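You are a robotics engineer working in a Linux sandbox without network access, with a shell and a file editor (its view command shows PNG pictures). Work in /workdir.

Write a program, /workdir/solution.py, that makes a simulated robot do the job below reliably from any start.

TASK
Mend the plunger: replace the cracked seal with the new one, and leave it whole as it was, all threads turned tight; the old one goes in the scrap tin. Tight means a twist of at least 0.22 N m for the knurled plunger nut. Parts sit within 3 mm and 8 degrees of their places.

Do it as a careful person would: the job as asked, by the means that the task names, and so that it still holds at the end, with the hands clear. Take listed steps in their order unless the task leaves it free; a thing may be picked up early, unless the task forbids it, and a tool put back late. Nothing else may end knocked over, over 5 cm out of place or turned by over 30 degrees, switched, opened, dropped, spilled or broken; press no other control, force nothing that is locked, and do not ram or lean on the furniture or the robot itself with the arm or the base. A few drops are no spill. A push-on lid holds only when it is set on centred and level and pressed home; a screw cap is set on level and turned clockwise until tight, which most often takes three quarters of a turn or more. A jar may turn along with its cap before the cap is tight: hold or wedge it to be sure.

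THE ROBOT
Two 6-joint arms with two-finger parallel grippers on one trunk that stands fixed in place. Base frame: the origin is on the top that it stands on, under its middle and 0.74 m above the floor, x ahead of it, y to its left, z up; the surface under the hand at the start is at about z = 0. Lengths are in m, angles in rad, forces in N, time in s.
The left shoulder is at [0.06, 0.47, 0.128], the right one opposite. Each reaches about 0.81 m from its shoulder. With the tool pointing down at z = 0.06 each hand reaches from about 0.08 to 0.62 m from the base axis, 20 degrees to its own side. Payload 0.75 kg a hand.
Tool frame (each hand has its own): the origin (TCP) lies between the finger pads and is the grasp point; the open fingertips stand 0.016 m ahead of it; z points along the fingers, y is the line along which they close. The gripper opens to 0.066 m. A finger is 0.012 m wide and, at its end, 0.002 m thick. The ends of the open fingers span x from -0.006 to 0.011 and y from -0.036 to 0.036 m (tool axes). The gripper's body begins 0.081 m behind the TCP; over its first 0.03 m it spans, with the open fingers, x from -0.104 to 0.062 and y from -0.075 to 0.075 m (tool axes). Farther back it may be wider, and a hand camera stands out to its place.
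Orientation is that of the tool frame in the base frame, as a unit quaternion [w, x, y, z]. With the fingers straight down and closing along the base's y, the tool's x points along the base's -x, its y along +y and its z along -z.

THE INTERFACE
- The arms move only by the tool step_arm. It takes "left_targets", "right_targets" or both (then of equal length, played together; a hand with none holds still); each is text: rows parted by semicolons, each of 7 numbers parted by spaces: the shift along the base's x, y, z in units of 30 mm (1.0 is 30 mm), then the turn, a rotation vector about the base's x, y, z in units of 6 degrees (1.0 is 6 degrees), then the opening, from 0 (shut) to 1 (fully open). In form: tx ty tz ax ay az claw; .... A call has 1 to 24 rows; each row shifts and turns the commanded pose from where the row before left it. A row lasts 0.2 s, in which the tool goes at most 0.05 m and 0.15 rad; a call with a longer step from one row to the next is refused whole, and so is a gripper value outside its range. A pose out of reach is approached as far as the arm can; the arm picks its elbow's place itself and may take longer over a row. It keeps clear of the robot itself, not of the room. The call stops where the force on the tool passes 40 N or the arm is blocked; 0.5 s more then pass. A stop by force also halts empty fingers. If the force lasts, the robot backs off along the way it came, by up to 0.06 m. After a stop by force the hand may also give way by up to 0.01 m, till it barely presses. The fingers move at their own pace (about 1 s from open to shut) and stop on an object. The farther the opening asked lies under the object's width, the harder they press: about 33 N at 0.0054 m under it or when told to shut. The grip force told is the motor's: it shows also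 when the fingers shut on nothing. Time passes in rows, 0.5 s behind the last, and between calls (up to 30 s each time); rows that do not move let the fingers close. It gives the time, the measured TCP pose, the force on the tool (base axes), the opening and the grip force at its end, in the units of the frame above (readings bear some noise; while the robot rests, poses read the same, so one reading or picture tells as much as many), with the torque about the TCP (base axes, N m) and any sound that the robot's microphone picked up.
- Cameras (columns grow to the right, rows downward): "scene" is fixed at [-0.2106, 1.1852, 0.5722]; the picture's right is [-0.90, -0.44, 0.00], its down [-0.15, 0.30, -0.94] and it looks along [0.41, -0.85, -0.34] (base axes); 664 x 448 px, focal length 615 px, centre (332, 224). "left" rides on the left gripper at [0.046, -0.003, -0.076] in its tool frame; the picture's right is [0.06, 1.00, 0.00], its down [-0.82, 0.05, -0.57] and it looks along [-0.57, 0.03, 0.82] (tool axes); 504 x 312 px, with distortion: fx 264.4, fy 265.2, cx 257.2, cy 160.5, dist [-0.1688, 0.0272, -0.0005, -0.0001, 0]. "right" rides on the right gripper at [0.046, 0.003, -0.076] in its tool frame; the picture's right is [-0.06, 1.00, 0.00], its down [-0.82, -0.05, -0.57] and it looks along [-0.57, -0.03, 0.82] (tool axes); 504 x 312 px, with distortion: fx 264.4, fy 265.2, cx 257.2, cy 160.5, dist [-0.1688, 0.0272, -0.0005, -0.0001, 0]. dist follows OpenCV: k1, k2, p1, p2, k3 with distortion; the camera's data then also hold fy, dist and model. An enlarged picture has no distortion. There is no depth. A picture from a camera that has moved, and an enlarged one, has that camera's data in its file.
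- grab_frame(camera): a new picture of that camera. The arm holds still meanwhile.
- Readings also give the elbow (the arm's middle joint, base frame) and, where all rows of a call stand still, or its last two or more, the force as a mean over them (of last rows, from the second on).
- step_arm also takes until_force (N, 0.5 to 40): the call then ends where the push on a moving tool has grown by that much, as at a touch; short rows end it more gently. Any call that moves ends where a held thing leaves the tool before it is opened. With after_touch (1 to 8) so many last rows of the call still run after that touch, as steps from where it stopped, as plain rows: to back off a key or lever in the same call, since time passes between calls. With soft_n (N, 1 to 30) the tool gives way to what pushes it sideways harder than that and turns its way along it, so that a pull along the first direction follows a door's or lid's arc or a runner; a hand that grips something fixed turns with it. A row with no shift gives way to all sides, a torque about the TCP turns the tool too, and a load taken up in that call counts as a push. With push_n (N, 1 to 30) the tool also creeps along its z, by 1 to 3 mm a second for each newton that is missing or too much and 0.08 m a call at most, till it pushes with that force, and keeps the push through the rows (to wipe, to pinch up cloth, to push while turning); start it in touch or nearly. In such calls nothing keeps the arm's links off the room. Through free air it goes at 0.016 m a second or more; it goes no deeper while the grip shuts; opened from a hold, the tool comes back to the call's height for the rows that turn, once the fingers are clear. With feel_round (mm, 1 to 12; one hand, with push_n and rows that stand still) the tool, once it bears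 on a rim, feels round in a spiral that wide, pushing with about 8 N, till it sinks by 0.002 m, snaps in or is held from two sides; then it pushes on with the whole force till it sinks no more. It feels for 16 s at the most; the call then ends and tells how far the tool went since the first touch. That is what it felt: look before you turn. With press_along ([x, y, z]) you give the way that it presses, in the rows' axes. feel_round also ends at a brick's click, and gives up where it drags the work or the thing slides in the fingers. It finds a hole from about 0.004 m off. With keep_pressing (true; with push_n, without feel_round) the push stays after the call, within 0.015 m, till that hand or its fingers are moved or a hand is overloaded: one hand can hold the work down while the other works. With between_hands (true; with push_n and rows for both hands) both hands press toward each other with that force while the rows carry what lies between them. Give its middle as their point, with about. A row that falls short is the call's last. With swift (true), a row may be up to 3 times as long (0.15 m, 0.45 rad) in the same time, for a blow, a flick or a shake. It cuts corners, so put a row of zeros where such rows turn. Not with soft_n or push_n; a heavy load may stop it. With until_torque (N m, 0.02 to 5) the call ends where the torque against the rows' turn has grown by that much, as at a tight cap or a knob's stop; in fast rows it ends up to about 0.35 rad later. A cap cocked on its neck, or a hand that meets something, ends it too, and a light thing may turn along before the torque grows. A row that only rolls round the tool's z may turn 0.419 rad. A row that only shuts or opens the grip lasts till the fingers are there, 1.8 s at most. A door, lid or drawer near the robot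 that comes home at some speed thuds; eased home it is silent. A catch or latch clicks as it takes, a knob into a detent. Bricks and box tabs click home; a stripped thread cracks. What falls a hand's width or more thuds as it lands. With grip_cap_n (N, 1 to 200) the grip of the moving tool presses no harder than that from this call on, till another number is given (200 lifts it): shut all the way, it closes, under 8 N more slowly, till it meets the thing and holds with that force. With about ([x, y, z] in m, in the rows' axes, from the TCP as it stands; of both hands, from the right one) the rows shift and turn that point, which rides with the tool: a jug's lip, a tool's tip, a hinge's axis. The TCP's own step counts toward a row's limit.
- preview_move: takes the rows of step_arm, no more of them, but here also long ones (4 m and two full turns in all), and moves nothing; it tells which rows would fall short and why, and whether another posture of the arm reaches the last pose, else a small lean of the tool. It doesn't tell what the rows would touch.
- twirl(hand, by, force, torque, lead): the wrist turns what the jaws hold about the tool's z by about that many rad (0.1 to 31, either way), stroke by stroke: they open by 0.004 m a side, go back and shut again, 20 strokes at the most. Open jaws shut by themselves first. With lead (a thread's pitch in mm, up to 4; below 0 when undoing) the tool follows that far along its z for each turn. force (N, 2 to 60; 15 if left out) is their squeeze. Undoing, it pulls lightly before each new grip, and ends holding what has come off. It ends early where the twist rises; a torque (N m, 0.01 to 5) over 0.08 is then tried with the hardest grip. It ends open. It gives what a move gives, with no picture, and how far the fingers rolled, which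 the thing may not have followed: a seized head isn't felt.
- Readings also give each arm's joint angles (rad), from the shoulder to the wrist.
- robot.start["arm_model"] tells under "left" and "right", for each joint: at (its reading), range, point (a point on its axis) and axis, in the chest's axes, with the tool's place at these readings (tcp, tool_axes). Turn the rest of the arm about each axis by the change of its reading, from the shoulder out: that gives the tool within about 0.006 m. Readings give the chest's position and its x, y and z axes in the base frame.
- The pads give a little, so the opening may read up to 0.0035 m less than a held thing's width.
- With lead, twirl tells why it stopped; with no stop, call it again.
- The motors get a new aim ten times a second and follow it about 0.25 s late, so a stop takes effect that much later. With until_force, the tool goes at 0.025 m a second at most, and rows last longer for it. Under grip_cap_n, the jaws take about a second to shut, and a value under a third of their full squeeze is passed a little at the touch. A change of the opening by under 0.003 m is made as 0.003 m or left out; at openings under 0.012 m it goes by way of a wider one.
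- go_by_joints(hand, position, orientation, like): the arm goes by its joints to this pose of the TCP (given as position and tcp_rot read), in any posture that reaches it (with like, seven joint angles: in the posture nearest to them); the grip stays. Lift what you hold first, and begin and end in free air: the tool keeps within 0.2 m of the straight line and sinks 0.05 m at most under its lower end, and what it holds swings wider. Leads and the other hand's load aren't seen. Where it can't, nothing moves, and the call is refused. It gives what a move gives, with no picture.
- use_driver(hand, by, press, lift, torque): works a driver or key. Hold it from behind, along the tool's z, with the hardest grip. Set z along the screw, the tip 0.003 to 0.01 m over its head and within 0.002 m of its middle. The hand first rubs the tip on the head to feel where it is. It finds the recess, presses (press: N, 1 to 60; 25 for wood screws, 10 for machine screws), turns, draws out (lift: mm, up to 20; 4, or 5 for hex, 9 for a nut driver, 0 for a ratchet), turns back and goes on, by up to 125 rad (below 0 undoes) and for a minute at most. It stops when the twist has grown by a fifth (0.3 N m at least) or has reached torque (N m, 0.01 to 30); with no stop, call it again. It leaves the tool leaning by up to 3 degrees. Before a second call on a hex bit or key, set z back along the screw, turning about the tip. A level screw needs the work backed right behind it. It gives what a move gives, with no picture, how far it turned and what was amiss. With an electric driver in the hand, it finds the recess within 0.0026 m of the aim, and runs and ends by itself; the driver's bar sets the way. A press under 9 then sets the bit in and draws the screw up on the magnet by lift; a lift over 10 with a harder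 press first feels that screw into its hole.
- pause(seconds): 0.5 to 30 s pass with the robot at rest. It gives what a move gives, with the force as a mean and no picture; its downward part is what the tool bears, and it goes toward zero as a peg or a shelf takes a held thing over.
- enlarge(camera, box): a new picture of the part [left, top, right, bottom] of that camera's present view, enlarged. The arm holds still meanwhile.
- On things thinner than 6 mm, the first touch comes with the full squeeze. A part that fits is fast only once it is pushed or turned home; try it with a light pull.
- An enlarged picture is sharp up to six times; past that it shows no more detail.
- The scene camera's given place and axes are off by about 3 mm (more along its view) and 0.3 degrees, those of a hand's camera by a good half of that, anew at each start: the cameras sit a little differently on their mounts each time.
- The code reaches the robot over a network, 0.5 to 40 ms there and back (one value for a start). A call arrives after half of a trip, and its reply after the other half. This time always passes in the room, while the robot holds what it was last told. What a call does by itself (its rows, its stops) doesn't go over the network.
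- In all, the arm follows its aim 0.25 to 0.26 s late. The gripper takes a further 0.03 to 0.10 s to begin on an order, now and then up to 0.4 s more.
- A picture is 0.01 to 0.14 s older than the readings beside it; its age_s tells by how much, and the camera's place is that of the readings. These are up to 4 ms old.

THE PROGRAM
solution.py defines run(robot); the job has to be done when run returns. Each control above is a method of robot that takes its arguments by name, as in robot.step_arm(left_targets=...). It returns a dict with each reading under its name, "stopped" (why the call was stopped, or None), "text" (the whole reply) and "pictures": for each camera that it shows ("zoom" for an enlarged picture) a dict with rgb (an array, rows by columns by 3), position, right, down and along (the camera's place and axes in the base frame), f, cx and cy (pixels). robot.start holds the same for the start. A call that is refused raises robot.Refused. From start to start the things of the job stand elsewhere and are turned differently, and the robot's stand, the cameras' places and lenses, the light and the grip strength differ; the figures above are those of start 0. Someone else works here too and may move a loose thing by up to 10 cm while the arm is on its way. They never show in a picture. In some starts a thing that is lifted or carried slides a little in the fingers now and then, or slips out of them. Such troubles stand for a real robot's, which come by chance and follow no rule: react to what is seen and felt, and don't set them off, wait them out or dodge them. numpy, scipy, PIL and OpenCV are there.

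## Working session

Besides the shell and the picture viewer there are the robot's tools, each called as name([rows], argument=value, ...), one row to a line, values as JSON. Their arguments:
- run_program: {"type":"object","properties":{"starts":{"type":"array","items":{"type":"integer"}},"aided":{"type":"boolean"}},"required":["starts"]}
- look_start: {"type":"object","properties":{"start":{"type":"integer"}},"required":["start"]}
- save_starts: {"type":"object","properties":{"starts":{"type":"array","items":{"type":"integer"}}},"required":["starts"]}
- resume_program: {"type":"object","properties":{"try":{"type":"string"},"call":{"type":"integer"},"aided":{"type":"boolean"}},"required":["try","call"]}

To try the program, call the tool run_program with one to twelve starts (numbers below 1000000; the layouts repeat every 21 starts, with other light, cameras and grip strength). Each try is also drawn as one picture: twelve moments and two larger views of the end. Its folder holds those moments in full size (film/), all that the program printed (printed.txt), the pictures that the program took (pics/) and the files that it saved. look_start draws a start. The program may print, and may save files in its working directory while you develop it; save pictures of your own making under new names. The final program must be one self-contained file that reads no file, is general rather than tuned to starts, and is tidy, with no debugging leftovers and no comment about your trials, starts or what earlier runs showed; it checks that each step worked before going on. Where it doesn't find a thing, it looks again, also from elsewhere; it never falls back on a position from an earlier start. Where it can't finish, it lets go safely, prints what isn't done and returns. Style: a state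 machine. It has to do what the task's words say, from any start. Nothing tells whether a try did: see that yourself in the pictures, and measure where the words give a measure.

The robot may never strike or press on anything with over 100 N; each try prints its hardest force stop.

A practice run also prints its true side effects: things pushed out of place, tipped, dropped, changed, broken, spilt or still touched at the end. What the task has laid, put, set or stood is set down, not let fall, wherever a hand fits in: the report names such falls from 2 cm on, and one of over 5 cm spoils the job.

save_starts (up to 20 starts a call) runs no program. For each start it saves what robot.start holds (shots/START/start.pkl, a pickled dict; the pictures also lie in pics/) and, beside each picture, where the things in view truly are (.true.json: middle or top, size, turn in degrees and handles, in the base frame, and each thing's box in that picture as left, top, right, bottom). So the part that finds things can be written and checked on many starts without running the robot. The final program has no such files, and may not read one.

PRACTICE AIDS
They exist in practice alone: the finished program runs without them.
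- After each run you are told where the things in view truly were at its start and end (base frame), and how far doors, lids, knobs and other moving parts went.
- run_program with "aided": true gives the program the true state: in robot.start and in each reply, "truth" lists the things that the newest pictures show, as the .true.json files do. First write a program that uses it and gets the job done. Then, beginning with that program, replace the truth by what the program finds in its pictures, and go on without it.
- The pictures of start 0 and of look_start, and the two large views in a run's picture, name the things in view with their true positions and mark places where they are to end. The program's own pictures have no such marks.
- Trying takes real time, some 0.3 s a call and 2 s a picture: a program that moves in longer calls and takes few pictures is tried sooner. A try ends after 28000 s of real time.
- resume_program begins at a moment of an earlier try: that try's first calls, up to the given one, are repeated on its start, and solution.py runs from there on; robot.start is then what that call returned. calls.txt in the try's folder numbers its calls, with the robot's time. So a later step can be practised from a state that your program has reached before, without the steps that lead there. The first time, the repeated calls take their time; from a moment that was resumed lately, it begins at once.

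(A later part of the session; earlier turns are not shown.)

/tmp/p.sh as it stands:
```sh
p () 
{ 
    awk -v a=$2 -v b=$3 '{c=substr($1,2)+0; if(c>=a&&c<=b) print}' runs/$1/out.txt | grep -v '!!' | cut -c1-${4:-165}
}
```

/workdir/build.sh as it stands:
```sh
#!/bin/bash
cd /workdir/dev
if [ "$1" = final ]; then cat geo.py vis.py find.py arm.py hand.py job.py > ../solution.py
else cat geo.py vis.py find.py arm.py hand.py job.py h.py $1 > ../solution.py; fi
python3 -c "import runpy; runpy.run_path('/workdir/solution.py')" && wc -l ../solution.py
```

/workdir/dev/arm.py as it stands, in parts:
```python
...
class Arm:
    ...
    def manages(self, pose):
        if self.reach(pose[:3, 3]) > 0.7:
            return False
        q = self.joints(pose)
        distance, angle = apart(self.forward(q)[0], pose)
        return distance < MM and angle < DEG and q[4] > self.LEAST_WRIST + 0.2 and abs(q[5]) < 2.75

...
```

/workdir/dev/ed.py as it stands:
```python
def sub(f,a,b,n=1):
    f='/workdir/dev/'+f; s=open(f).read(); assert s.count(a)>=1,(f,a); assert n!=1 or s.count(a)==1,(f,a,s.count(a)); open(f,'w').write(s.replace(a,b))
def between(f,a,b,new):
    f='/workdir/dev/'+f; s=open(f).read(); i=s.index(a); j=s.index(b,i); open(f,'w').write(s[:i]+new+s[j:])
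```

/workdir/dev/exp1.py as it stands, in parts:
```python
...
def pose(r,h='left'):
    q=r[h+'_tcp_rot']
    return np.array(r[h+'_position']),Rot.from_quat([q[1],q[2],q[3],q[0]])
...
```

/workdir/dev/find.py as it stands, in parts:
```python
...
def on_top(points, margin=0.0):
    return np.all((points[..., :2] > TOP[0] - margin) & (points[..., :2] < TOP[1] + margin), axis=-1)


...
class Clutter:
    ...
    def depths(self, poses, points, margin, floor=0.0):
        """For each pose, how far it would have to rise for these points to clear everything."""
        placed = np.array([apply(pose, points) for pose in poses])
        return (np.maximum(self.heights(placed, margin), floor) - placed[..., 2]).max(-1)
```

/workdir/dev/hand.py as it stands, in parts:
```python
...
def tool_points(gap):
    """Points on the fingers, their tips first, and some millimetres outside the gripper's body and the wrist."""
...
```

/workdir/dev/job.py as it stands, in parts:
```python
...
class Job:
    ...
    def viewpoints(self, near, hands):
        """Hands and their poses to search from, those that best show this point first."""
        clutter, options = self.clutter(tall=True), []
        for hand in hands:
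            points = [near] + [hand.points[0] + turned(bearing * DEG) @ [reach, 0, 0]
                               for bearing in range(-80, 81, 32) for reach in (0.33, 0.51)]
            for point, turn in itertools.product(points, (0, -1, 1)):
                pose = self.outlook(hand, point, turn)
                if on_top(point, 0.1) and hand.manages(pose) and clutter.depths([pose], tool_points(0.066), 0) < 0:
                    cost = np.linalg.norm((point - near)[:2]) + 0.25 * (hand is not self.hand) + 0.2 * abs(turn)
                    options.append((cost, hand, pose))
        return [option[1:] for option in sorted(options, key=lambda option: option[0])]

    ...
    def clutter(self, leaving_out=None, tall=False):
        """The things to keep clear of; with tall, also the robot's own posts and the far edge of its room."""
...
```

```bash
cd /workdir; cat > /tmp/e7.py <<'E'
import sys; sys.path.insert(0,'/workdir/dev')
from ed import *
sub('job.py','''                if on_top(point, 0.1) and hand.manages(pose) and clutter.depths([pose], tool_points(0.066), 0) < 0:
''','''                clear = pose[0, 3] > 0.08 and clutter.depths([pose], tool_points(0.066), 0)[0] < 0
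                if clear and on_top(point, 0.1) and hand.manages(pose):
''')
E
python3 /tmp/e7.py; ./build.sh exp9.py
```

```text
1831 ../solution.py
```

run_program(starts=[1,3,6,13,20,31], aided=true)

```text
start 1: the program ran to its end; ended at 1153 s after 672 calls; force stops 0; side effects: plunger cup high is still touched; picture: runs/015_start1/film.png
truly, at the start (base frame, m): plunger stand middle [0.377, 0.162, 0.065], turned -87.0 degrees; seal middle [0.329, 0.357, 0.017], turned 91.0 degrees; brass spacer middle [0.377, 0.162, 0.073], turned -87.0 degrees; seal middle [0.377, 0.162, 0.094], turned -87.0 degrees; brass follower middle [0.377, 0.162, 0.102], turned -87.0 degrees; knurled plunger nut middle [0.377, 0.162, 0.123], turned -87.0 degrees; cracked seal middle [0.377, 0.162, 0.064], turned -87.0 degrees; scrap tin top [0.353, -0.087, 0.004], turned -92.0 degrees; scrap tin middle [0.353, -0.087, 0.018], turned -92.0 degrees; plunger parts board middle [0.329, 0.4, 0.008], turned -93.0 degrees; plunger leaflet middle [0.613, 0.12, 0.133], turned -90.0 degrees
truly, at the end (base frame, m): plunger stand middle [0.376, 0.161, 0.065], turned -88.0 degrees; seal middle [0.329, 0.357, 0.017], turned 91.0 degrees; brass spacer middle [0.376, 0.161, 0.073], turned -88.0 degrees; seal middle [0.171, 0.076, 0.082], turned 12.0 degrees; brass follower middle [0.228, 0.122, 0.013], turned -111.0 degrees; knurled plunger nut middle [0.201, 0.194, 0.008], turned -27.0 degrees; cracked seal middle [0.376, 0.161, 0.064], turned -88.0 degrees; scrap tin top [0.353, -0.09, 0.004], turned -91.0 degrees; scrap tin middle [0.353, -0.09, 0.018], turned -91.0 degrees; brown shorts middle [0.311, -0.482, 0.032], its own corners (two of the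 hem, then the upper outer ends) [[0.268, -0.443, 0.001], [0.288, -0.55, 0.001], [0.316, -0.561, 0.023], [0.225, -0.45, 0.001]], the middle of its top edge [0.325, -0.562, 0.051], 21% lying open; plunger parts board middle [0.329, 0.4, 0.008], turned -93.0 degrees; plunger leaflet middle [0.613, 0.12, 0.133], turned -90.0 degrees
truly, parts that move: jar sealer switch turns from 0 (shut) to 50 (open) degrees: -0 at the start, -0 to -0 on the way, -0 at the end
plan {'invert': {np.str_('upper seal')}, 'drop': set()}
CAPPED
cpu 196 looks 178

start 3: the program ran to its end; ended at 921 s after 684 calls; force stops 1, the hardest at 47 N; side effects: none; picture: runs/015_start3/film.png
truly, at the start (base frame, m): plunger stand middle [0.403, 0.125, 0.065], turned -84.0 degrees; seal middle [0.389, 0.424, 0.017], turned 136.0 degrees; brass spacer middle [0.403, 0.125, 0.073], turned -84.0 degrees; seal middle [0.403, 0.125, 0.094], turned -84.0 degrees; brass follower middle [0.403, 0.125, 0.102], turned -84.0 degrees; knurled plunger nut middle [0.403, 0.125, 0.123], turned -84.0 degrees; cracked seal middle [0.403, 0.125, 0.064], turned -84.0 degrees; scrap tin top [0.355, -0.09, 0.004], turned -96.0 degrees; scrap tin middle [0.355, -0.09, 0.018], turned -96.0 degrees; plunger parts board middle [0.333, 0.39, 0.008], turned -90.0 degrees; plunger leaflet middle [0.615, 0.129, 0.133], turned -91.0 degrees
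truly, at the end (base frame, m): plunger stand middle [0.403, 0.125, 0.065], turned -85.0 degrees; seal middle [0.402, 0.125, 0.064], turned 154.0 degrees; brass spacer middle [0.403, 0.125, 0.073], turned -117.0 degrees; seal middle [0.403, 0.125, 0.094], turned -102.0 degrees; brass follower middle [0.403, 0.125, 0.102], turned -90.0 degrees; knurled plunger nut middle [0.403, 0.125, 0.123], turned 90.0 degrees; cracked seal middle [0.356, -0.089, 0.012], turned -119.0 degrees; scrap tin top [0.355, -0.09, 0.004], turned -96.0 degrees; plunger parts board middle [0.333, 0.39, 0.008], turned -90.0 degrees; brown shorts middle [0.311, -0.482, 0.032], its own corners (two of the hem, then the upper outer ends) [[0.268, -0.443, 0.001], [0.288, -0.55, 0.001], [0.316, -0.561, 0.023], [0.225, -0.45, 0.001]], the middle of its top edge [0.325, -0.562, 0.051], 21% lying open; scrap tin middle [0.355, -0.09, 0.018], turned -96.0 degrees
plan {'invert': {np.str_('nut')}, 'drop': set()}
Setback in put_aside: stopped in row 1 (left hand): the force on the tool passed its limit at 47 N (the readings are from after the stop); the commanded pose is now the measured one
Setback in thread_on: stopped in row 5 (left hand): the held thing left the tool; the commanded pose is now the measured one
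Setback in thread_on: the nut is upside down
Setback in thread_on: the nut is upside down
Setback in thread_on: the nut is upside down
Done: the new seal is in, the nut is tight and the cracked seal lies in the tin.
cpu 113 looks 144

start 6: the program ran to its end; ended at 1150 s after 724 calls; force stops 0; side effects: none; picture: runs/015_start6/film.png
truly, at the start (base frame, m): plunger stand middle [0.428, 0.156, 0.065], turned -92.0 degrees; seal middle [0.386, 0.415, 0.017], turned -111.0 degrees; brass spacer middle [0.428, 0.156, 0.073], turned -92.0 degrees; seal middle [0.428, 0.156, 0.094], turned -92.0 degrees; brass follower middle [0.428, 0.156, 0.102], turned -92.0 degrees; knurled plunger nut middle [0.428, 0.156, 0.123], turned -92.0 degrees; cracked seal middle [0.428, 0.156, 0.064], turned -92.0 degrees; scrap tin top [0.361, -0.076, 0.004], turned -115.0 degrees; brown shorts middle [0.311, -0.482, 0.032], its own corners (two of the hem, then the upper outer ends) [[0.268, -0.443, 0.001], [0.288, -0.55, 0.001], [0.316, -0.561, 0.023], [0.225, -0.45, 0.001]], the middle of its top edge [0.324, -0.562, 0.051], 21% lying open; plunger parts board middle [0.329, 0.399, 0.008], turned -93.0 degrees; plunger leaflet middle [0.613, 0.12, 0.133], turned -90.0 degrees; scrap tin middle [0.361, -0.076, 0.018], turned -115.0 degrees
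truly, at the end (base frame, m): plunger stand middle [0.428, 0.156, 0.065], turned -92.0 degrees; seal middle [0.386, 0.415, 0.017], turned -111.0 degrees; brass spacer middle [0.428, 0.156, 0.073], turned -92.0 degrees; seal middle [0.15, 0.134, 0.008], turned 156.0 degrees; brass follower middle [0.285, 0.108, 0.013], turned -110.0 degrees; knurled plunger nut middle [0.228, 0.17, 0.008], turned -41.0 degrees; cracked seal middle [0.428, 0.156, 0.064], turned -92.0 degrees; scrap tin top [0.368, -0.079, 0.004], turned -117.0 degrees; brown shorts middle [0.311, -0.482, 0.032], its own corners (two of the hem, then the upper outer ends) [[0.268, -0.443, 0.001], [0.288, -0.55, 0.001], [0.316, -0.561, 0.023], [0.225, -0.45, 0.001]], the middle of its top edge [0.324, -0.562, 0.051], 21% lying open; scrap tin middle [0.368, -0.079, 0.018], turned -117.0 degrees; plunger parts board middle [0.329, 0.399, 0.008], turned -93.0 degrees
plan {'invert': {np.str_('upper seal')}, 'drop': set()}
CAPPED
cpu 208 looks 184

start 13: the program ran to its end; ended at 1153 s after 622 calls; force stops 0; side effects: plunger cup high is still touched; picture: runs/015_start13/film.png
truly, at the start (base frame, m): plunger stand middle [0.38, 0.04, 0.065], turned -76.0 degrees; seal middle [0.31, 0.233, 0.017], turned 32.0 degrees; brass spacer middle [0.38, 0.04, 0.073], turned -76.0 degrees; seal middle [0.38, 0.04, 0.094], turned -76.0 degrees; brass follower middle [0.38, 0.04, 0.102], turned -76.0 degrees; knurled plunger nut middle [0.38, 0.04, 0.123], turned -76.0 degrees; cracked seal middle [0.38, 0.04, 0.064], turned -76.0 degrees; scrap tin top [0.398, -0.151, 0.004], turned -95.0 degrees; scrap tin middle [0.398, -0.151, 0.018], turned -95.0 degrees; plunger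 parts board middle [0.333, 0.34, 0.008], turned -90.0 degrees; plunger leaflet middle [0.612, 0.082, 0.133], turned -90.0 degrees
truly, at the end (base frame, m): plunger stand middle [0.38, 0.04, 0.065], turned -76.0 degrees; seal middle [0.31, 0.233, 0.017], turned 32.0 degrees; brass spacer middle [0.38, 0.04, 0.073], turned -76.0 degrees; seal middle [0.153, 0.023, 0.071], turned -134.0 degrees; brass follower middle [0.233, 0.13, 0.013], turned -87.0 degrees; knurled plunger nut middle [0.204, 0.064, 0.008], turned -7.0 degrees; cracked seal middle [0.38, 0.04, 0.064], turned -76.0 degrees; scrap tin top [0.398, -0.151, 0.004], turned -95.0 degrees; scrap tin middle [0.398, -0.151, 0.018], turned -95.0 degrees; brown shorts middle [0.311, -0.532, 0.032], its own corners (two of the hem, then the upper outer ends) [[0.268, -0.493, 0.001], [0.288, -0.6, 0.001], [0.316, -0.611, 0.023], [0.225, -0.5, 0.001]], the middle of its top edge [0.324, -0.612, 0.051], 21% lying open; plunger parts board middle [0.333, 0.34, 0.008], turned -90.0 degrees; filter parts board middle [0.206, 0.35, -0.194], turned -90.0 degrees
plan {'invert': {np.str_('upper seal')}, 'drop': set()}
Setback in put_aside: the arm did not get where it was sent
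CAPPED
cpu 230 looks 171

start 20: the program ran to its end; ended at 735 s after 500 calls; force stops 0; side effects: none; picture: runs/015_start20/film.png
truly, at the start (base frame, m): plunger stand middle [0.409, 0.186, 0.065], turned -106.0 degrees; seal middle [0.443, 0.551, 0.017], turned -164.0 degrees; brass spacer middle [0.409, 0.186, 0.073], turned -106.0 degrees; seal middle [0.409, 0.186, 0.094], turned -106.0 degrees; brass follower middle [0.409, 0.186, 0.102], turned -106.0 degrees; knurled plunger nut middle [0.409, 0.186, 0.123], turned -106.0 degrees; cracked seal middle [0.409, 0.186, 0.064], turned -106.0 degrees; scrap tin top [0.332, 0.006, 0.004], turned -101.0 degrees; brown shorts middle [0.311, -0.382, 0.032], its own corners (two of the hem, then the upper outer ends) [[0.268, -0.343, 0.001], [0.288, -0.45, 0.001], [0.316, -0.461, 0.023], [0.225, -0.35, 0.001]], the middle of its top edge [0.324, -0.462, 0.051], 21% lying open; scrap tin middle [0.332, 0.006, 0.018], turned -101.0 degrees; plunger leaflet middle [0.613, 0.22, 0.133], turned -90.0 degrees; plunger parts board middle [0.333, 0.517, 0.008], turned -90.0 degrees
truly, at the end (base frame, m): plunger stand middle [0.409, 0.186, 0.065], turned -106.0 degrees; seal middle [0.409, 0.186, 0.064], turned -135.0 degrees; brass spacer middle [0.409, 0.186, 0.073], turned -106.0 degrees; seal middle [0.41, 0.185, 0.094], turned -121.0 degrees; brass follower middle [0.41, 0.186, 0.102], turned -122.0 degrees; knurled plunger nut middle [0.409, 0.186, 0.123], turned 73.0 degrees; cracked seal middle [0.334, 0.007, 0.012], turned -144.0 degrees; scrap tin top [0.335, 0.004, 0.004], turned -100.0 degrees; brown shorts middle [0.311, -0.382, 0.032], its own corners (two of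 the hem, then the upper outer ends) [[0.268, -0.343, 0.001], [0.288, -0.45, 0.001], [0.316, -0.461, 0.023], [0.225, -0.35, 0.001]], the middle of its top edge [0.324, -0.462, 0.051], 21% lying open; plunger parts board middle [0.333, 0.517, 0.008], turned -90.0 degrees; scrap tin middle [0.335, 0.004, 0.018], turned -100.0 degrees; plunger leaflet middle [0.613, 0.22, 0.133], turned -90.0 degrees
truly, parts that move: jar sealer switch turns from 0 (shut) to 50 (open) degrees: -0 at the start, -0 to -0 on the way, -0 at the end
plan {'invert': {np.str_('nut')}, 'drop': set()}
Done: the new seal is in, the nut is tight and the cracked seal lies in the tin.
cpu 102 looks 113

start 31: the program ran to its end; ended at 613 s after 466 calls; force stops 1, the hardest at 49 N; side effects: none; picture: runs/015_start31/film.png
truly, at the start (base frame, m): plunger stand middle [0.394, 0.141, 0.065], turned -86.0 degrees; seal middle [0.322, 0.287, 0.017], turned -2.0 degrees; brass spacer middle [0.394, 0.141, 0.073], turned -86.0 degrees; seal middle [0.394, 0.141, 0.094], turned -86.0 degrees; brass follower middle [0.394, 0.141, 0.102], turned -86.0 degrees; knurled plunger nut middle [0.394, 0.141, 0.123], turned -86.0 degrees; cracked seal middle [0.394, 0.141, 0.064], turned -86.0 degrees; scrap tin top [0.399, -0.036, 0.004], turned -101.0 degrees; scrap tin middle [0.399, -0.036, 0.018], turned -101.0 degrees; plunger parts board middle [0.333, 0.39, 0.008], turned -90.0 degrees; plunger leaflet middle [0.591, 0.029, 0.133], turned -90.0 degrees
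truly, at the end (base frame, m): plunger stand middle [0.394, 0.141, 0.065], turned -86.0 degrees; seal middle [0.394, 0.14, 0.064], turned 19.0 degrees; brass spacer middle [0.394, 0.141, 0.073], turned -118.0 degrees; seal middle [0.394, 0.14, 0.094], turned -97.0 degrees; brass follower middle [0.394, 0.141, 0.102], turned -102.0 degrees; knurled plunger nut middle [0.394, 0.141, 0.123], turned -53.0 degrees; cracked seal middle [0.398, -0.033, 0.012], turned -122.0 degrees; scrap tin top [0.397, -0.035, 0.004], turned -101.0 degrees; plunger parts board middle [0.333, 0.39, 0.008], turned -90.0 degrees; brown shorts middle [0.311, -0.482, 0.032], its own corners (two of the hem, then the upper outer ends) [[0.268, -0.443, 0.001], [0.288, -0.55, 0.001], [0.316, -0.561, 0.023], [0.225, -0.45, 0.001]], the middle of its top edge [0.324, -0.562, 0.051], 21% lying open; scrap tin middle [0.397, -0.035, 0.018], turned -101.0 degrees
plan {'invert': {np.str_('nut')}, 'drop': set()}
Setback in put_aside: stopped in row 1 (left hand): the force on the tool passed its limit at 49 N (the readings are from after the stop); the commanded pose is now the measured one
Done: the new seal is in, the nut is tight and the cracked seal lies in the tin.
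cpu 70 looks 105
```

```bash
cd /workdir; . /tmp/p.sh; p 015_start31 55 175 190 | grep -v "settle\|roll"
```

```text
[55 89s]    sight True s0.85/348 [396.5 146.9] rise -1.2 [ 0.6 -2.4  0. ]  stand[394, 141, 65]
[55 89s]    on_rod nut True [  0.4  -0.3 126.8] s0.84/147
[56 90s]    take nut [-0.9 -0.  15. ] p1 0.0325 31.0
[59 94s]    hold True [-0.8  0.3 15.4] p-2.3 s0.90/128 gap 0.0322
[59 94s]    sight True s0.86/368 [396.5 147.1] rise -1.8 [ 0.7 -2.4  0. ] foot [  1.   -1.4 140.6]  stand[394, 141, 65] er nut[395, 140, 149]t1/-14.0
[61 97s] INVERT nut
[61 97s] PUT_ASIDE nut
[63 101s]    hold True [-0.8  0.3 15.3] p-2.0 s0.95/128 gap 0.0322
[63 101s]    rest [216. 198.   0.] t0/0 tool [215.8 199.3  15.3] yaw -90 lean 2 room 70
[64 103s]    release nut [215.7 196.1   0.9] t0/33 lead [ -6.3  20.2  17.4   2.6 -24.   -5.4]
[65 104s]    plan_grip left [216.  190.3  17.9] yaw -90 lean -32
[68 108s]    locate nut True [218. 194.   4.] t1/33 m0.71 er nut[212, 191, 8]
[68 108s]    plan_grip left [217.9 186.3  21.9] yaw -90 lean -32
[68 108s] FETCH nut
[68 108s]    plan_grip left [217.9 186.3  21.9] yaw -90 lean -32
[70 110s]    locate nut True [218.1 193.9   5.8] t2/20 m0.70 er nut[212, 191, 8]
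[70 110s]    plan_grip left [218.1 186.2  23.7] yaw -90 lean -32
[73 115s]    take nut [-4.5  0.  18.1] p33 0.0322 31.0
[75 116s]    hold True [-4.8  0.2 19.3] p35.2 s0.85/137 gap 0.0322
[75 116s] PUT_ASIDE nut
[77 118s]    hold True [-4.8  0.1 19. ] p35.7 s0.90/136 gap 0.0322
[77 118s]    rest [228. 126.   0.] t88/86 tool [228.5 136.   25. ] yaw -94 lean 52 room 56
[79 124s]    release nut [230.8 122.4   6.1] t89/87 lead [  2.6  31.4   7.6 -20.7  -8.5   6. ]
[80 124s]    plan_grip left [227.6 120.7  26.5] yaw -94 lean -16
[84 132s]    locate nut True [238.7 134.7   3.1] t92/87 m0.87 er nut[233, 130, 17]t90/178.0
[84 132s]    plan_grip left [238.4 129.5  29.9] yaw -93 lean -16
[86 133s]    locate nut True [238.5 135.7   3.8] t89/87 m0.67 er nut[233, 130, 17]t90/178.0
[86 133s]    plan_grip left [238.1 130.4  30.5] yaw -93 lean -16
[86 133s] FETCH nut
[86 133s]    plan_grip left [238.1 130.4  30.5] yaw -93 lean -16
[88 135s]    locate nut True [238.1 136.2   4.2] t90/87 m0.64 er nut[233, 130, 17]t90/178.0
[88 135s]    plan_grip left [237.8 130.9  30.8] yaw -93 lean -16
[92 139s]    take nut [-3.8 -0.   6.8] p106 0.0329 30.8
[94 140s]    hold True [-4.8  0.1  8.4] p105.1 s0.87/101 gap 0.0329
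[94 140s] PUT_ASIDE nut
[96 145s]    hold True [-7.4  0.6  9.2] p112.7 s0.81/91 gap 0.0329
[96 145s]    rest [180. 150.   0.] t165/81 tool [181.  159.7  19.3] yaw -99 lean 52 room 50
[98 151s]    release nut [182.4 146.2   5.2] t166/75 lead [ -0.   32.9   6.1 -14.4  -4.5  12.9]
[99 152s] SETBACK Setback('stopped in row 1 (left hand): the force on the tool passed its limit at 49 N (the readings are from after the stop); the commanded pose is now the measured one')
[99 152s] RECOVER nut
[104 163s] FETCH nut
[104 163s]    plan_grip left [237.8 130.9  30.8] yaw -93 lean -16
[108 170s]    locate nut False [238.1 136.2   4.2] t90/87 m0.04 er nut[182, 157, 8]t180/-145.0
[108 170s] SEARCH nut
[110 174s]    candidates nut ['[183.5 165.4   6. ]', '[337.7  -2.    9.2]'] er nut[182, 157, 8]t180/-145.0
[111 174s]    identify nut True [183.5 165.4   6. ] [184.4 163.5   4.1] t0/174 m0.87
[111 174s]    plan_grip left [187.2 156.4  22. ] yaw -68 lean -32
[113 180s]    locate nut True [187.7 160.9   3.9] t2/8 m0.74 er nut[182, 157, 8]t180/-145.0
[113 180s]    plan_grip left [190.7 153.8  21.8] yaw -68 lean -32
[113 180s] FETCH nut
[113 180s]    plan_grip left [190.7 153.8  21.8] yaw -68 lean -32
[115 182s]    locate nut True [188.9 161.1   4.2] t3/9 m0.73 er nut[182, 157, 8]t180/-145.0
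[115 182s]    plan_grip left [191.9 154.   22.1] yaw -67 lean -32
[118 186s]    take nut [-4.3 -0.  16.9] p32 0.0325 30.5
[120 188s]    hold True [-3.2  0.2 17.2] p34.7 s0.89/134 gap 0.0325
[120 188s] PUT_ASIDE nut
[122 191s]    hold True [-2.9  0.2 16.9] p33.6 s0.98/133 gap 0.0325
[122 191s]    rest [252. 186.   0.] t86/154 tool [245.5 188.9  25.2] yaw -26 lean 52 room 61
[124 196s]    release nut [253.6 181.5   6. ] t87/154 lead [-3.7 35.9  9.7 -2.7 -2.6 13.7]
[128 202s]    locate nut True [245.6 192.2   1. ] t91/153 m0.63 er nut[242, 187, 16]t90/-115.0
[128 202s]    plan_grip left [249.1 190.5  28.3] yaw -27 lean -8
[128 202s] FETCH nut
[128 202s]    plan_grip left [249.1 190.5  28.3] yaw -27 lean -8
[130 204s]    locate nut True [247.8 190.7  -5.3] t98/152 m0.55 er nut[242, 187, 16]t90/-115.0
[130 204s]    plan_grip left [251.3 188.9  22.7] yaw -28 lean -8
[132 207s]    take nut [-4.1  0.   7.9] p106 0.0322 31.1
[134 208s]    hold True [-0.4  0.2  5. ] p97.4 s0.85/108 gap 0.0322
[134 208s] PUT_ASIDE nut
[136 211s]    hold True [-0.4  0.2  4.9] p97.5 s0.97/108 gap 0.0322
[136 211s]    rest [240. 126.   0.] t149/88 tool [239.8 126.   24.8] yaw -93 lean 52 room 73
[138 217s]    release nut [242.7 122.5   5.6] t151/86 lead [-1.2 32.9 10.8 -4.  -4.8  1.4]
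[142 224s]    locate nut True [247.7 139.1  -0.7] t179/133 m0.81 er nut[243, 134, 8]
[144 226s]    locate nut True [247.2 140.2   0.1] t179/42 m0.86 er nut[243, 134, 8]
[144 226s] INVERTED nut er nut[243, 134, 8]
[144 226s] SEARCH nut
[146 230s]    candidates nut ['[244.7 137.6   1.3]'] er nut[243, 134, 8]
[147 230s]    identify nut True [244.7 137.6   1.3] [244.5 138.9   4.2] t0/175 m0.83
[149 237s]    locate nut True [247.6 139.1   0.6] t1/-26 m0.81 er nut[243, 134, 8]
[149 237s] LIFT_OFF nut
[152 242s]    sight True s0.93/403 [396.4 146.8] rise -2.2 [ 0.6 -2.   0. ]  stand[394, 141, 65]
[152 242s]    on_rod follower True [-0.1  0.1 91.4] s0.93/112
[158 247s]    take follower [ 2.3  0.  29.7] p-0 0.0266 31.2
[159 248s] PUT_ASIDE follower
[161 252s]    hold True [ 2.   0.1 31.3] p0.3 s0.96/127 gap 0.0266
[161 252s]    rest [216. 198.   0.] t0/0 tool [217.  196.1  30.9] yaw -60 lean -0 room 50
[162 253s]    release follower [215.9 197.2  -0. ] t1/116 lead [ 1.1 28.4  0.9  3.7 -3.7  2. ]
[166 256s]    locate follower True [216.2 197.8   3.4] t0/60 m0.81 llower[212, 192, 13]
[166 256s] LIFT_OFF follower
[169 261s]    sight True s0.93/260 [397.  146.8] rise -1.9 [ 0.7 -2.1  0. ]  stand[394, 141, 65]
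[169 261s]    on_rod upper seal True [-0.3  0.1 86.3] s0.94/191
[171 264s]    take upper seal [ 3.3  0.  17.4] p-0 0.0483 31.2
[172 266s] PUT_ASIDE upper seal
[174 269s]    hold True [ 2.8  0.1 17.8] p-0.4 s0.80/215 gap 0.0483
[174 269s]    rest [180. 126.   0.] t0/0 tool [180.7 123.4  17.9] yaw -71 lean 0 room 52
[175 271s]    release upper seal [179.9 125.7   0.9] t0/131 lead [ -1.   24.6   8.1   5.3 -14.9  -2.8]
```

```bash
cd /workdir; . /tmp/p.sh; p 015_start1 100 260 210 | grep -v "settle\|roll\|sight" | sed 's/seal\[329, 357, 17\]//; s/d seal\[37[0-9], 16[0-9], 64\]//'
```

```text
[100 144s]    release follower [229.2 123.7   0.6] t0/160 lead [ -2.9  18.6  19.8   6.  -20.5  -9.8]
[104 148s]    locate follower True [229.  124.4   2.4] t0/85 m0.84 llower[228, 122, 13]
[104 148s] LIFT_OFF follower
[107 154s]    on_rod upper seal True [-1.   0.5 87.5] s0.93/202
[113 160s]    take upper seal [ 1.9  0.  19.2] p0 0.0482 32.5
[114 162s] INVERT upper seal
[114 162s] PUT_ASIDE upper seal
[116 165s]    hold True [ 1.6  0.2 19.6] p-0.3 s0.83/217 gap 0.0482
[116 165s]    rest [156. 138.   0.] t0/0 tool [157.  136.9  19.6] yaw -44 lean 0 room 54
[117 167s]    release upper seal [156.  135.5   0.9] t0/-15 lead [ -3.1  19.1  20.   -0.3 -26.2  -2.2]
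[118 169s]    plan_grip left [161.5 132.7  17.9] yaw -44 lean -32
[121 172s]    locate upper seal True [156.  135.3   0.6] t1/-72 m0.87  seal[155, 133, 8] 
[121 172s]    plan_grip left [161.5 129.9  18.6] yaw -44 lean -32
[121 172s] FETCH upper seal
[121 172s]    plan_grip left [161.5 129.9  18.6] yaw -44 lean -32
[123 175s]    locate upper seal True [156.3 134.8   2. ] t1/-84 m0.89  seal[155, 133, 8] 
[123 175s]    plan_grip left [161.8 129.5  20. ] yaw -44 lean -32
[126 180s]    take upper seal [-4.3 -0.  18.4] p32 0.0482 32.4
[128 181s]    hold True [-3.7  0.2 18.6] p32.3 s0.95/221 gap 0.0482
[128 181s] PUT_ASIDE upper seal
[130 186s]    hold True [-3.7  0.3 18.6] p32.5 s0.93/221 gap 0.0482
[130 186s]    rest [144. 222.   0.] t84/79 tool [145.6 231.2  33.6] yaw -101 lean 52 room 47
[132 191s]    release upper seal [145.1 219.9   1.4] t85/79 lead [ -2.   28.    8.5   6.3  -5.3 -14.5]
[133 192s]    plan_grip left [143.2 218.1  35.4] yaw -101 lean -16
[136 199s]    locate upper seal True [141.1 194.4   0.4] t2/106 m0.95  seal[139, 193, 8] 
[136 199s]    plan_grip left [141.3 186.8  18.4] yaw -89 lean -32
[138 202s]    locate upper seal True [140.2 194.5   1.2] t1/-133 m0.95  seal[139, 193, 8] 
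[138 202s]    plan_grip left [140.3 186.8  19.1] yaw -89 lean -32
[138 202s] FETCH upper seal
[138 202s]    plan_grip left [140.3 186.8  19.1] yaw -89 lean -32
[140 205s]    locate upper seal True [140.1 194.2   2.1] t1/-167 m0.95  seal[139, 193, 8] 
[140 205s]    plan_grip left [140.2 186.5  20.1] yaw -89 lean -32
[142 210s]    take upper seal [-3.9  0.  17.6] p32 0.0497 33.0
[144 211s]    hold True [-3.7  0.2 18.2] p32.1 s0.95/223 gap 0.0497
[144 211s] PUT_ASIDE upper seal
[146 214s]    hold True [-3.7  0.2 18.2] p32.4 s0.96/223 gap 0.0497
[146 214s]    rest [180.  66.   0.] t84/77 tool [182.   74.9  33.4] yaw -104 lean 52 room 56
[148 219s]    release upper seal [180.8  62.6   2.1] t85/77 lead [ -1.2  26.5  17.9  21.4   2.1 -33.6]
[149 221s]    plan_grip left [179.1  62.2  35.4] yaw -103 lean -16
[152 227s]    locate upper seal True [180.   38.7  -0.2] t2/104 m0.95  seal[177, 37, 8] 
[152 227s]    plan_grip left [180.1  31.   17.8] yaw -89 lean -32
[154 231s]    locate upper seal True [178.6  39.2   1.1] t1/-170 m0.94  seal[177, 37, 8] 
[154 231s]    plan_grip left [180.6  31.8  19.1] yaw -75 lean -32
[156 234s]    locate upper seal True [178.7  39.1   1.6] t1/-121 m0.95  seal[177, 37, 8] 
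[156 234s]    plan_grip left [180.8  31.7  19.5] yaw -75 lean -32
[156 234s] FETCH upper seal
[156 234s]    plan_grip left [180.8  31.7  19.5] yaw -75 lean -32
[158 237s]    locate upper seal True [178.8  39.3   1.4] t1/-123 m0.95  seal[177, 37, 8] 
[158 237s]    plan_grip left [180.9  31.9  19.3] yaw -75 lean -32
[160 241s]    take upper seal [-3.  -0.  16.9] p32 0.0486 32.6
[162 242s]    hold True [-2.9  0.1 16.1] p32.6 s0.96/215 gap 0.0486
[162 242s] PUT_ASIDE upper seal
[164 246s]    hold True [-3.   0.1 16.1] p33.1 s0.92/215 gap 0.0486
[164 246s]    rest [264.  54.   0.] t85/146 tool [258.3  57.8  32.7] yaw -34 lean 52 room 59
[166 252s]    release upper seal [263.4  52.1   1.8] t86/146 lead [-4.7 25.6  7.4 -3.4 -7.4  4.1]
[167 253s]    plan_grip left [267.3  51.8  35.4] yaw -34 lean -16
[171 260s]    locate upper seal True [286.4  35.1  -0.1] t1/169 m0.80  seal[285, 33, 8] 
[171 260s]    plan_grip left [294.1  34.7  17.8] yaw -2 lean -32
[173 264s]    locate upper seal True [286.3  34.5   0.2] t1/-57 m0.89  seal[285, 33, 8] 
[173 264s]    plan_grip left [294.   34.2  18.1] yaw -3 lean -32
[173 264s] FETCH upper seal
[173 264s]    plan_grip left [294.   34.2  18.1] yaw -3 lean -32
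[175 266s]    locate upper seal True [285.9  34.    1.8] t1/-46 m0.92  seal[285, 33, 8] 
[175 266s]    plan_grip left [293.6  33.7  19.7] yaw -3 lean -32
[180 273s]    take upper seal [-2.1  0.  19.3] p30 0.049 32.8
[182 274s]    hold True [-2.4  0.4 19.5] p30.9 s0.95/224 gap 0.049
[182 274s] PUT_ASIDE upper seal
[184 280s]    hold True [-2.4  0.4 19.5] p31.1 s0.96/224 gap 0.049
[184 280s]    rest [192. -30.   0.] t83/75 tool [194.2 -21.   35.1] yaw -106 lean 52 room 50
[186 285s]    release upper seal [194.2 -31.2   1.5] t84/76 lead [-0.2 29.7  6.6 -4.4 -1.1 -5.6]
[187 286s]    plan_grip left [191.3 -32.5  36.1] yaw -105 lean -8
[190 292s]    locate upper seal True [190.  -55.1   0.6] t1/138 m0.86  seal[187, -58, 8] 
[190 292s]    plan_grip left [197.5 -53.2  18.6] yaw 14 lean -32
[193 301s]    locate upper seal True [188.8 -55.7   0.8] t1/-28 m0.93  seal[187, -58, 8] 
[193 301s]    plan_grip left [196.3 -53.9  18.7] yaw 14 lean -32
[193 301s] FETCH upper seal
[193 301s]    plan_grip left [196.3 -53.9  18.7] yaw 14 lean -32
[195 303s]    locate upper seal True [188.1 -55.6   0.6] t2/-10 m0.95  seal[187, -58, 8] 
[195 303s]    plan_grip left [195.6 -53.8  18.5] yaw 14 lean -32
[198 308s]    take upper seal [-1.5 -0.  16.9] p30 0.0482 32.1
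[200 309s]    hold True [-2.2  0.2 16.3] p31.5 s0.97/214 gap 0.0482
[200 309s] PUT_ASIDE upper seal
[203 316s]    hold True [-2.3  0.2 16.3] p32.0 s0.93/214 gap 0.0482
[205 318s]    hold True [-2.3  0.2 16.2] p31.9 s0.92/214 gap 0.0482
[205 318s]    rest [264. 222.   0.] t84/99 tool [262.7 228.5  33.2] yaw -81 lean 52 room 39
[207 323s]    release upper seal [265.5 220.5   1.1] t85/100 lead [  2.2  22.2   7.5   1.   -7.9 -10. ]
[208 325s]    plan_grip left [264.6 218.1  35.4] yaw -81 lean -16
[212 332s]    locate upper seal True [271.  194.   -0.2] t1/132 m0.95  seal[269, 192, 8] 
[212 332s]    plan_grip left [264.9 189.4  17.7] yaw -143 lean -32
[214 336s]    locate upper seal True [270.8 194.   -0. ] t1/145 m0.95  seal[269, 192, 8] 
[214 336s]    plan_grip left [264.7 189.3  17.9] yaw -143 lean -32
[214 336s] FETCH upper seal
[214 336s]    plan_grip left [264.7 189.3  17.9] yaw -143 lean -32
[216 339s]    locate upper seal True [271.3 192.9   2.1] t1/136 m0.94  seal[269, 192, 8] 
[216 339s]    plan_grip left [265.1 188.3  20. ] yaw -143 lean -32
[219 345s]    take upper seal [-1.6  0.  16.3] p32 0.0486 32.3
[221 346s]    hold True [-1.8  0.3 17.6] p31.7 s0.95/222 gap 0.0486
[221 346s] PUT_ASIDE upper seal
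[223 349s]    hold True [-1.9  0.3 17.7] p31.6 s0.98/222 gap 0.0486
[223 349s]    rest [132.  -6.   0.] t84/39 tool [137.7  -1.2  34.4] yaw -142 lean 52 room 42
[225 355s]    release upper seal [132.3  -7.6   1.3] t84/39 lead [ -0.9  23.7  10.5   0.2 -10.2  -6.4]
[226 356s]    plan_grip left [137.1  -1.9  35.5] yaw -141 lean 42
[229 359s]    locate upper seal True [101.4 -25.9  -1.4] t1/-78 m0.90  seal[101, -27, 8] 
[229 359s]    plan_grip left [108.3 -29.2  16.6] yaw -25 lean -32
[232 368s]    locate upper seal True [103.  -24.5   0.3] t1/-83 m0.93  seal[101, -27, 8] 
[232 368s]    plan_grip left [110.  -27.8  18.2] yaw -25 lean -32
[232 368s] FETCH upper seal
[232 368s]    plan_grip left [110.  -27.8  18.2] yaw -25 lean -32
[234 371s]    locate upper seal True [103.1 -24.6   1.6] t1/-55 m0.91  seal[101, -27, 8] 
[234 371s]    plan_grip left [110.  -27.9  19.6] yaw -25 lean -32
[237 376s]    take upper seal [-3.   0.  19.6] p30 0.0486 32.7
[239 377s]    hold True [-2.8  0.2 19.2] p31.5 s0.97/224 gap 0.0486
[239 377s] PUT_ASIDE upper seal
[241 383s]    hold True [-2.8  0.3 19.1] p31.5 s0.96/224 gap 0.0486
[241 383s]    rest [216. -18.   0.] t84/78 tool [217.8  -9.   34.6] yaw -103 lean 52 room 59
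[243 388s]    release upper seal [216.7 -19.6   1.5] t84/78 lead [ -2.1  28.3  11.7  13.7  -8.3 -19.1]
[244 390s]    plan_grip left [215.2 -21.9  35.4] yaw -102 lean -16
[248 397s]    locate upper seal True [211.5 -49.1  -1.3] t1/103 m0.88  seal[209, -52, 8] 
[248 397s]    plan_grip left [218.9 -46.9  16.6] yaw 16 lean -32
[251 405s]    locate upper seal True [210.3 -49.5   0.6] t1/-23 m0.95  seal[209, -52, 8] 
[251 405s]    plan_grip left [217.7 -47.4  18.5] yaw 16 lean -32
[251 405s] FETCH upper seal
[251 405s]    plan_grip left [217.7 -47.4  18.5] yaw 16 lean -32
[253 408s]    locate upper seal True [210.  -50.    1.4] t2/-7 m0.96  seal[209, -52, 8] 
[253 408s]    plan_grip left [217.4 -47.9  19.3] yaw 16 lean -32
[259 415s]    take upper seal [-3.6 -0.  20.6] p31 0.049 32.4
```

```bash
cd /workdir; . /tmp/p.sh; awk '{c=substr($1,2)+0; if(c>=95&&c<=100 || c>=77&&c<=80|| c>=137&&c<=139) print}' runs/015_start31/moves.txt; grep -n "SETBACK\|INVERTED" runs/015_start3/out.txt runs/015_start20/out.txt runs/015_start13/out.txt| cut -c1-150; grep "start_nut\|release nut" runs/015_start3/out.txt runs/015_start20/out.txt | cut -c1-150
```

```text
[78 122s] follow l rows 17 [230.9 136.9  65.9] q[0.75, 0.05, 0.0, 2.45, 1.61, 0.69, -2.3] F[ 0.5 -1.4  5.4] gap 32.2 trim[-4.4 -7.9  5.7  3.2 -2.7 -4.2]
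[79 124s] follow l rows 4 [231.1 132.6  32.3] q[0.75, 0.19, 0.0, 2.47, 1.86, 0.74, -2.58] F[ 0.9  4.5 18. ] gap 32.2 trim[-4.2 10.7  2.3 10.5  7.7 -5.7]
[80 124s] grip l rows 1 [229.  134.4  25.5] q[0.75, 0.21, 0.0, 2.47, 1.85, 0.74, -2.57] F[-0.1 -0.9  7.7] gap 43.4 trim[-4.2 10.7  2.3 10.5  7.7 -5.7]
[95 145s] follow l rows 16 [181.3 148.8  95.2] q[1.22, 0.07, 0.0, 1.94, -0.01, 1.18, 0.53] F[  6.7 -13.3  -1. ] gap 32.9 trim[-2.2  3.3 -0.2  2.  -2.4 -0.4]
[97 150s] follow l rows 23 [181.1 160.6  59.9] q[0.78, -0.03, 0.0, 2.59, 1.63, 0.74, -2.38] F[-0.4 -3.4  5. ] gap 32.9 trim[-0.3 -3.6  5.3 -0.1 -2.6 -0.8]
[98 151s] follow l rows 4 [183.2 156.1  25.6] q[0.78, 0.14, 0.0, 2.61, 1.88, 0.79, -2.7] F[-1.4  6.7 23.1] gap 32.5 trim[ 1.4 14.5  1.8 11.  -0.2 -5.1]
[99 152s] grip l rows 1 [179.8 156.5  25.4] q[0.79, 0.14, 0.0, 2.62, 1.88, 0.8, -2.7] F[-1.  -1.1  2.8] gap 43.7 trim[ 1.4 14.5  1.8 11.  -0.2 -5.1]
[137 216s] follow l rows 23 [240.1 124.5  64. ] q[0.76, 0.09, 0.0, 2.4, 1.63, 0.68, -2.27] F[ 0.1 -2.7  4.1] gap 32.2 trim[ 1.4  4.2 -0.   0.4  3.7  2.8]
[138 217s] follow l rows 4 [242.4 122.8  31.9] q[0.76, 0.21, 0.0, 2.42, 1.85, 0.72, -2.55] F[-1.7  3.4 19.3] gap 32.2 trim[ 0.3  8.1  4.   8.7  1.7 -9.2]
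[139 218s] grip l rows 1 [240.8 124.4  24.9] q[0.76, 0.23, 0.0, 2.43, 1.85, 0.71, -2.56] F[-2.   0.9  9.5] gap 43.0 trim[ 0.3  8.1  4.   8.7  1.7 -9.2]
runs/015_start3/out.txt:105:[138 216s] SETBACK Setback('stopped in row 1 (left hand): the force on the tool passed its limit at 47 N (the readings are
runs/015_start3/out.txt:107:[143 226s] INVERTED nut er nut[244, 180, 88]t106/169.0
runs/015_start3/out.txt:214:[307 419s] SETBACK Setback('stopped in row 5 (left hand): the held thing left the tool; the commanded pose is now the meas
runs/015_start3/out.txt:257:[373 497s] SETBACK Setback('the nut is upside down')
runs/015_start3/out.txt:296:[430 585s] SETBACK Setback('the nut is upside down')
runs/015_start3/out.txt:338:[487 673s] SETBACK Setback('the nut is upside down')
runs/015_start20/out.txt:163:[188 350s] INVERTED nut er nut[295, 253, 8]
runs/015_start13/out.txt:358:[438 745s] SETBACK Setback('the arm did not get where it was sent')
runs/015_start3/out.txt:[87 122s]    release nut [216.2 160.7   1.8] t0/61 lead [ -4.4  26.4  13.5   2.7 -23.5  -0.8]
runs/015_start3/out.txt:[121 193s]    release nut [264.7 113.4   0.6] t86/90 lead [ 3.3 22.8  3.7 -1.2 -2.8  3.2]
runs/015_start3/out.txt:[136 214s]    release nut [242.1 170.8   4.4] t170/89 lead [-2.2 28.5  7.8 -1.3 -9.3 -5.5]
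runs/015_start3/out.txt:[381 513s]    release nut [240.5 101.    0.2] t180/-121 lead [  2.   25.    9.5  -1.  -13.3   4. ]
runs/015_start3/out.txt:[438 601s]    release nut [240.2 160.6   1. ] t180/-126 lead [ -2.9  23.8  14.9   2.6 -21.7  -2.1]
runs/015_start3/out.txt:[496 690s]    release nut [179.5 185.3   1.1] t180/52 lead [  0.6  23.3  11.8   7.  -21.8  -8. ]
runs/015_start3/out.txt:[512 718s]    release nut [254.4 158.7   1.6] t95/-88 lead [-1.2 24.2 10.6 -5.7  2.2 -7.6]
runs/015_start3/out.txt:[531 746s]    release nut [194.7 196.   -0.4] t23/-95 lead [  0.1  25.3  12.3   3.4  10.6 -15. ]
runs/015_start3/out.txt:[569 784s]    start_nut True [ -0.   -0.4 126.2]
runs/015_start3/out.txt:[569 784s]    release nut [400.4 124.2 126.1] t1/-132 lead [-4.1 23.1 13.7  7.4 -6.6 -1.1]
runs/015_start3/out.txt:[580 798s]    release nut [400.8 123.3 123.9] t1/-176 lead [-0.8 19.4  2.3  3.1  3.3  7.7]
runs/015_start3/out.txt:[590 810s]    release nut [400.6 123.8 122.5] t1/-179 lead [ -2.2 -13.3   0.3   0.    1.3   9.7]
runs/015_start3/out.txt:[600 823s]    release nut [400.  124.  120.5] t1/-149 lead [-4.2 15.5  7.2 -1.  -4.6  8.7]
runs/015_start3/out.txt:[611 837s]    release nut [400.7 123.6 119.4] t0/149 lead [ -0.8 -14.1   4.2  -0.   -0.6  12.7]
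runs/015_start3/out.txt:[626 855s]    release nut [401.  123.7 117.6] t0/133 lead [ -0.8 -12.7   2.2   4.3   1.4   8.7]
runs/015_start3/out.txt:[655 880s]    release nut [400.5 124.5 115.6] t0/147 lead [ -0.8 -12.    4.1   3.4  -3.6   2.7]
runs/015_start20/out.txt:[78 139s]    release nut [228.1 221.8   0.9] t0/26 lead [ -1.9  22.4  11.7  -1.6 -21.7   6. ]
runs/015_start20/out.txt:[116 216s]    release nut [289.8 244.8  -1.8] t86/106 lead [ 0.2 14.5  9.2 -1.3 -4.5 -2.3]
runs/015_start20/out.txt:[133 242s]    release nut [240.8 221.1  -1.9] t129/96 lead [ 0.8 18.6  6.6 -1.4  5.1  1.1]
runs/015_start20/out.txt:[167 317s]    release nut [251.8 160.4  -1.7] t85/92 lead [-0.1 18.5  7.3  2.7  5.7 -6. ]
runs/015_start20/out.txt:[184 344s]    release nut [290.8 244.6   5.1] t177/92 lead [-1.2 38.1  5.1  2.9 -6.6 -9. ]
runs/015_start20/out.txt:[405 607s]    start_nut True [ -0.    0.4 126.2]
runs/015_start20/out.txt:[405 607s]    release nut [410.1 184.1 126.1] t1/155 lead [ -0.5  13.3  22.7   5.2 -20.7   1.1]
runs/015_start20/out.txt:[418 624s]    release nut [410.  183.9 124. ] t1/168 lead [ 4.2 19.1 -1.1 -2.   5.4  7.2]
runs/015_start20/out.txt:[429 639s]    release nut [410.3 183.7 122.5] t1/142 lead [ 4.2 21.1 -0.1 -3.   4.4  3.2]
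runs/015_start20/out.txt:[438 653s]    release nut [410.3 183.9 120.1] t1/121 lead [ 4.2 20.1 -0.2 -3.   3.4  8.2]
runs/015_start20/out.txt:[450 668s]    release nut [411.4 183.2 118.4] t0/64 lead [ 2.8  8.2  5.7  2.4 -0.6  2.9]
runs/015_start20/out.txt:[460 682s]    release nut [410.4 183.9 117.2] t1/59 lead [  2.2 -13.2   3.7  -1.   -0.6   9.9]
runs/015_start20/out.txt:[476 699s]    release nut [410.  184.3 116. ] t2/73 lead [ 5.2 -6.2  1.7 -8.   3.4  5.9]
```

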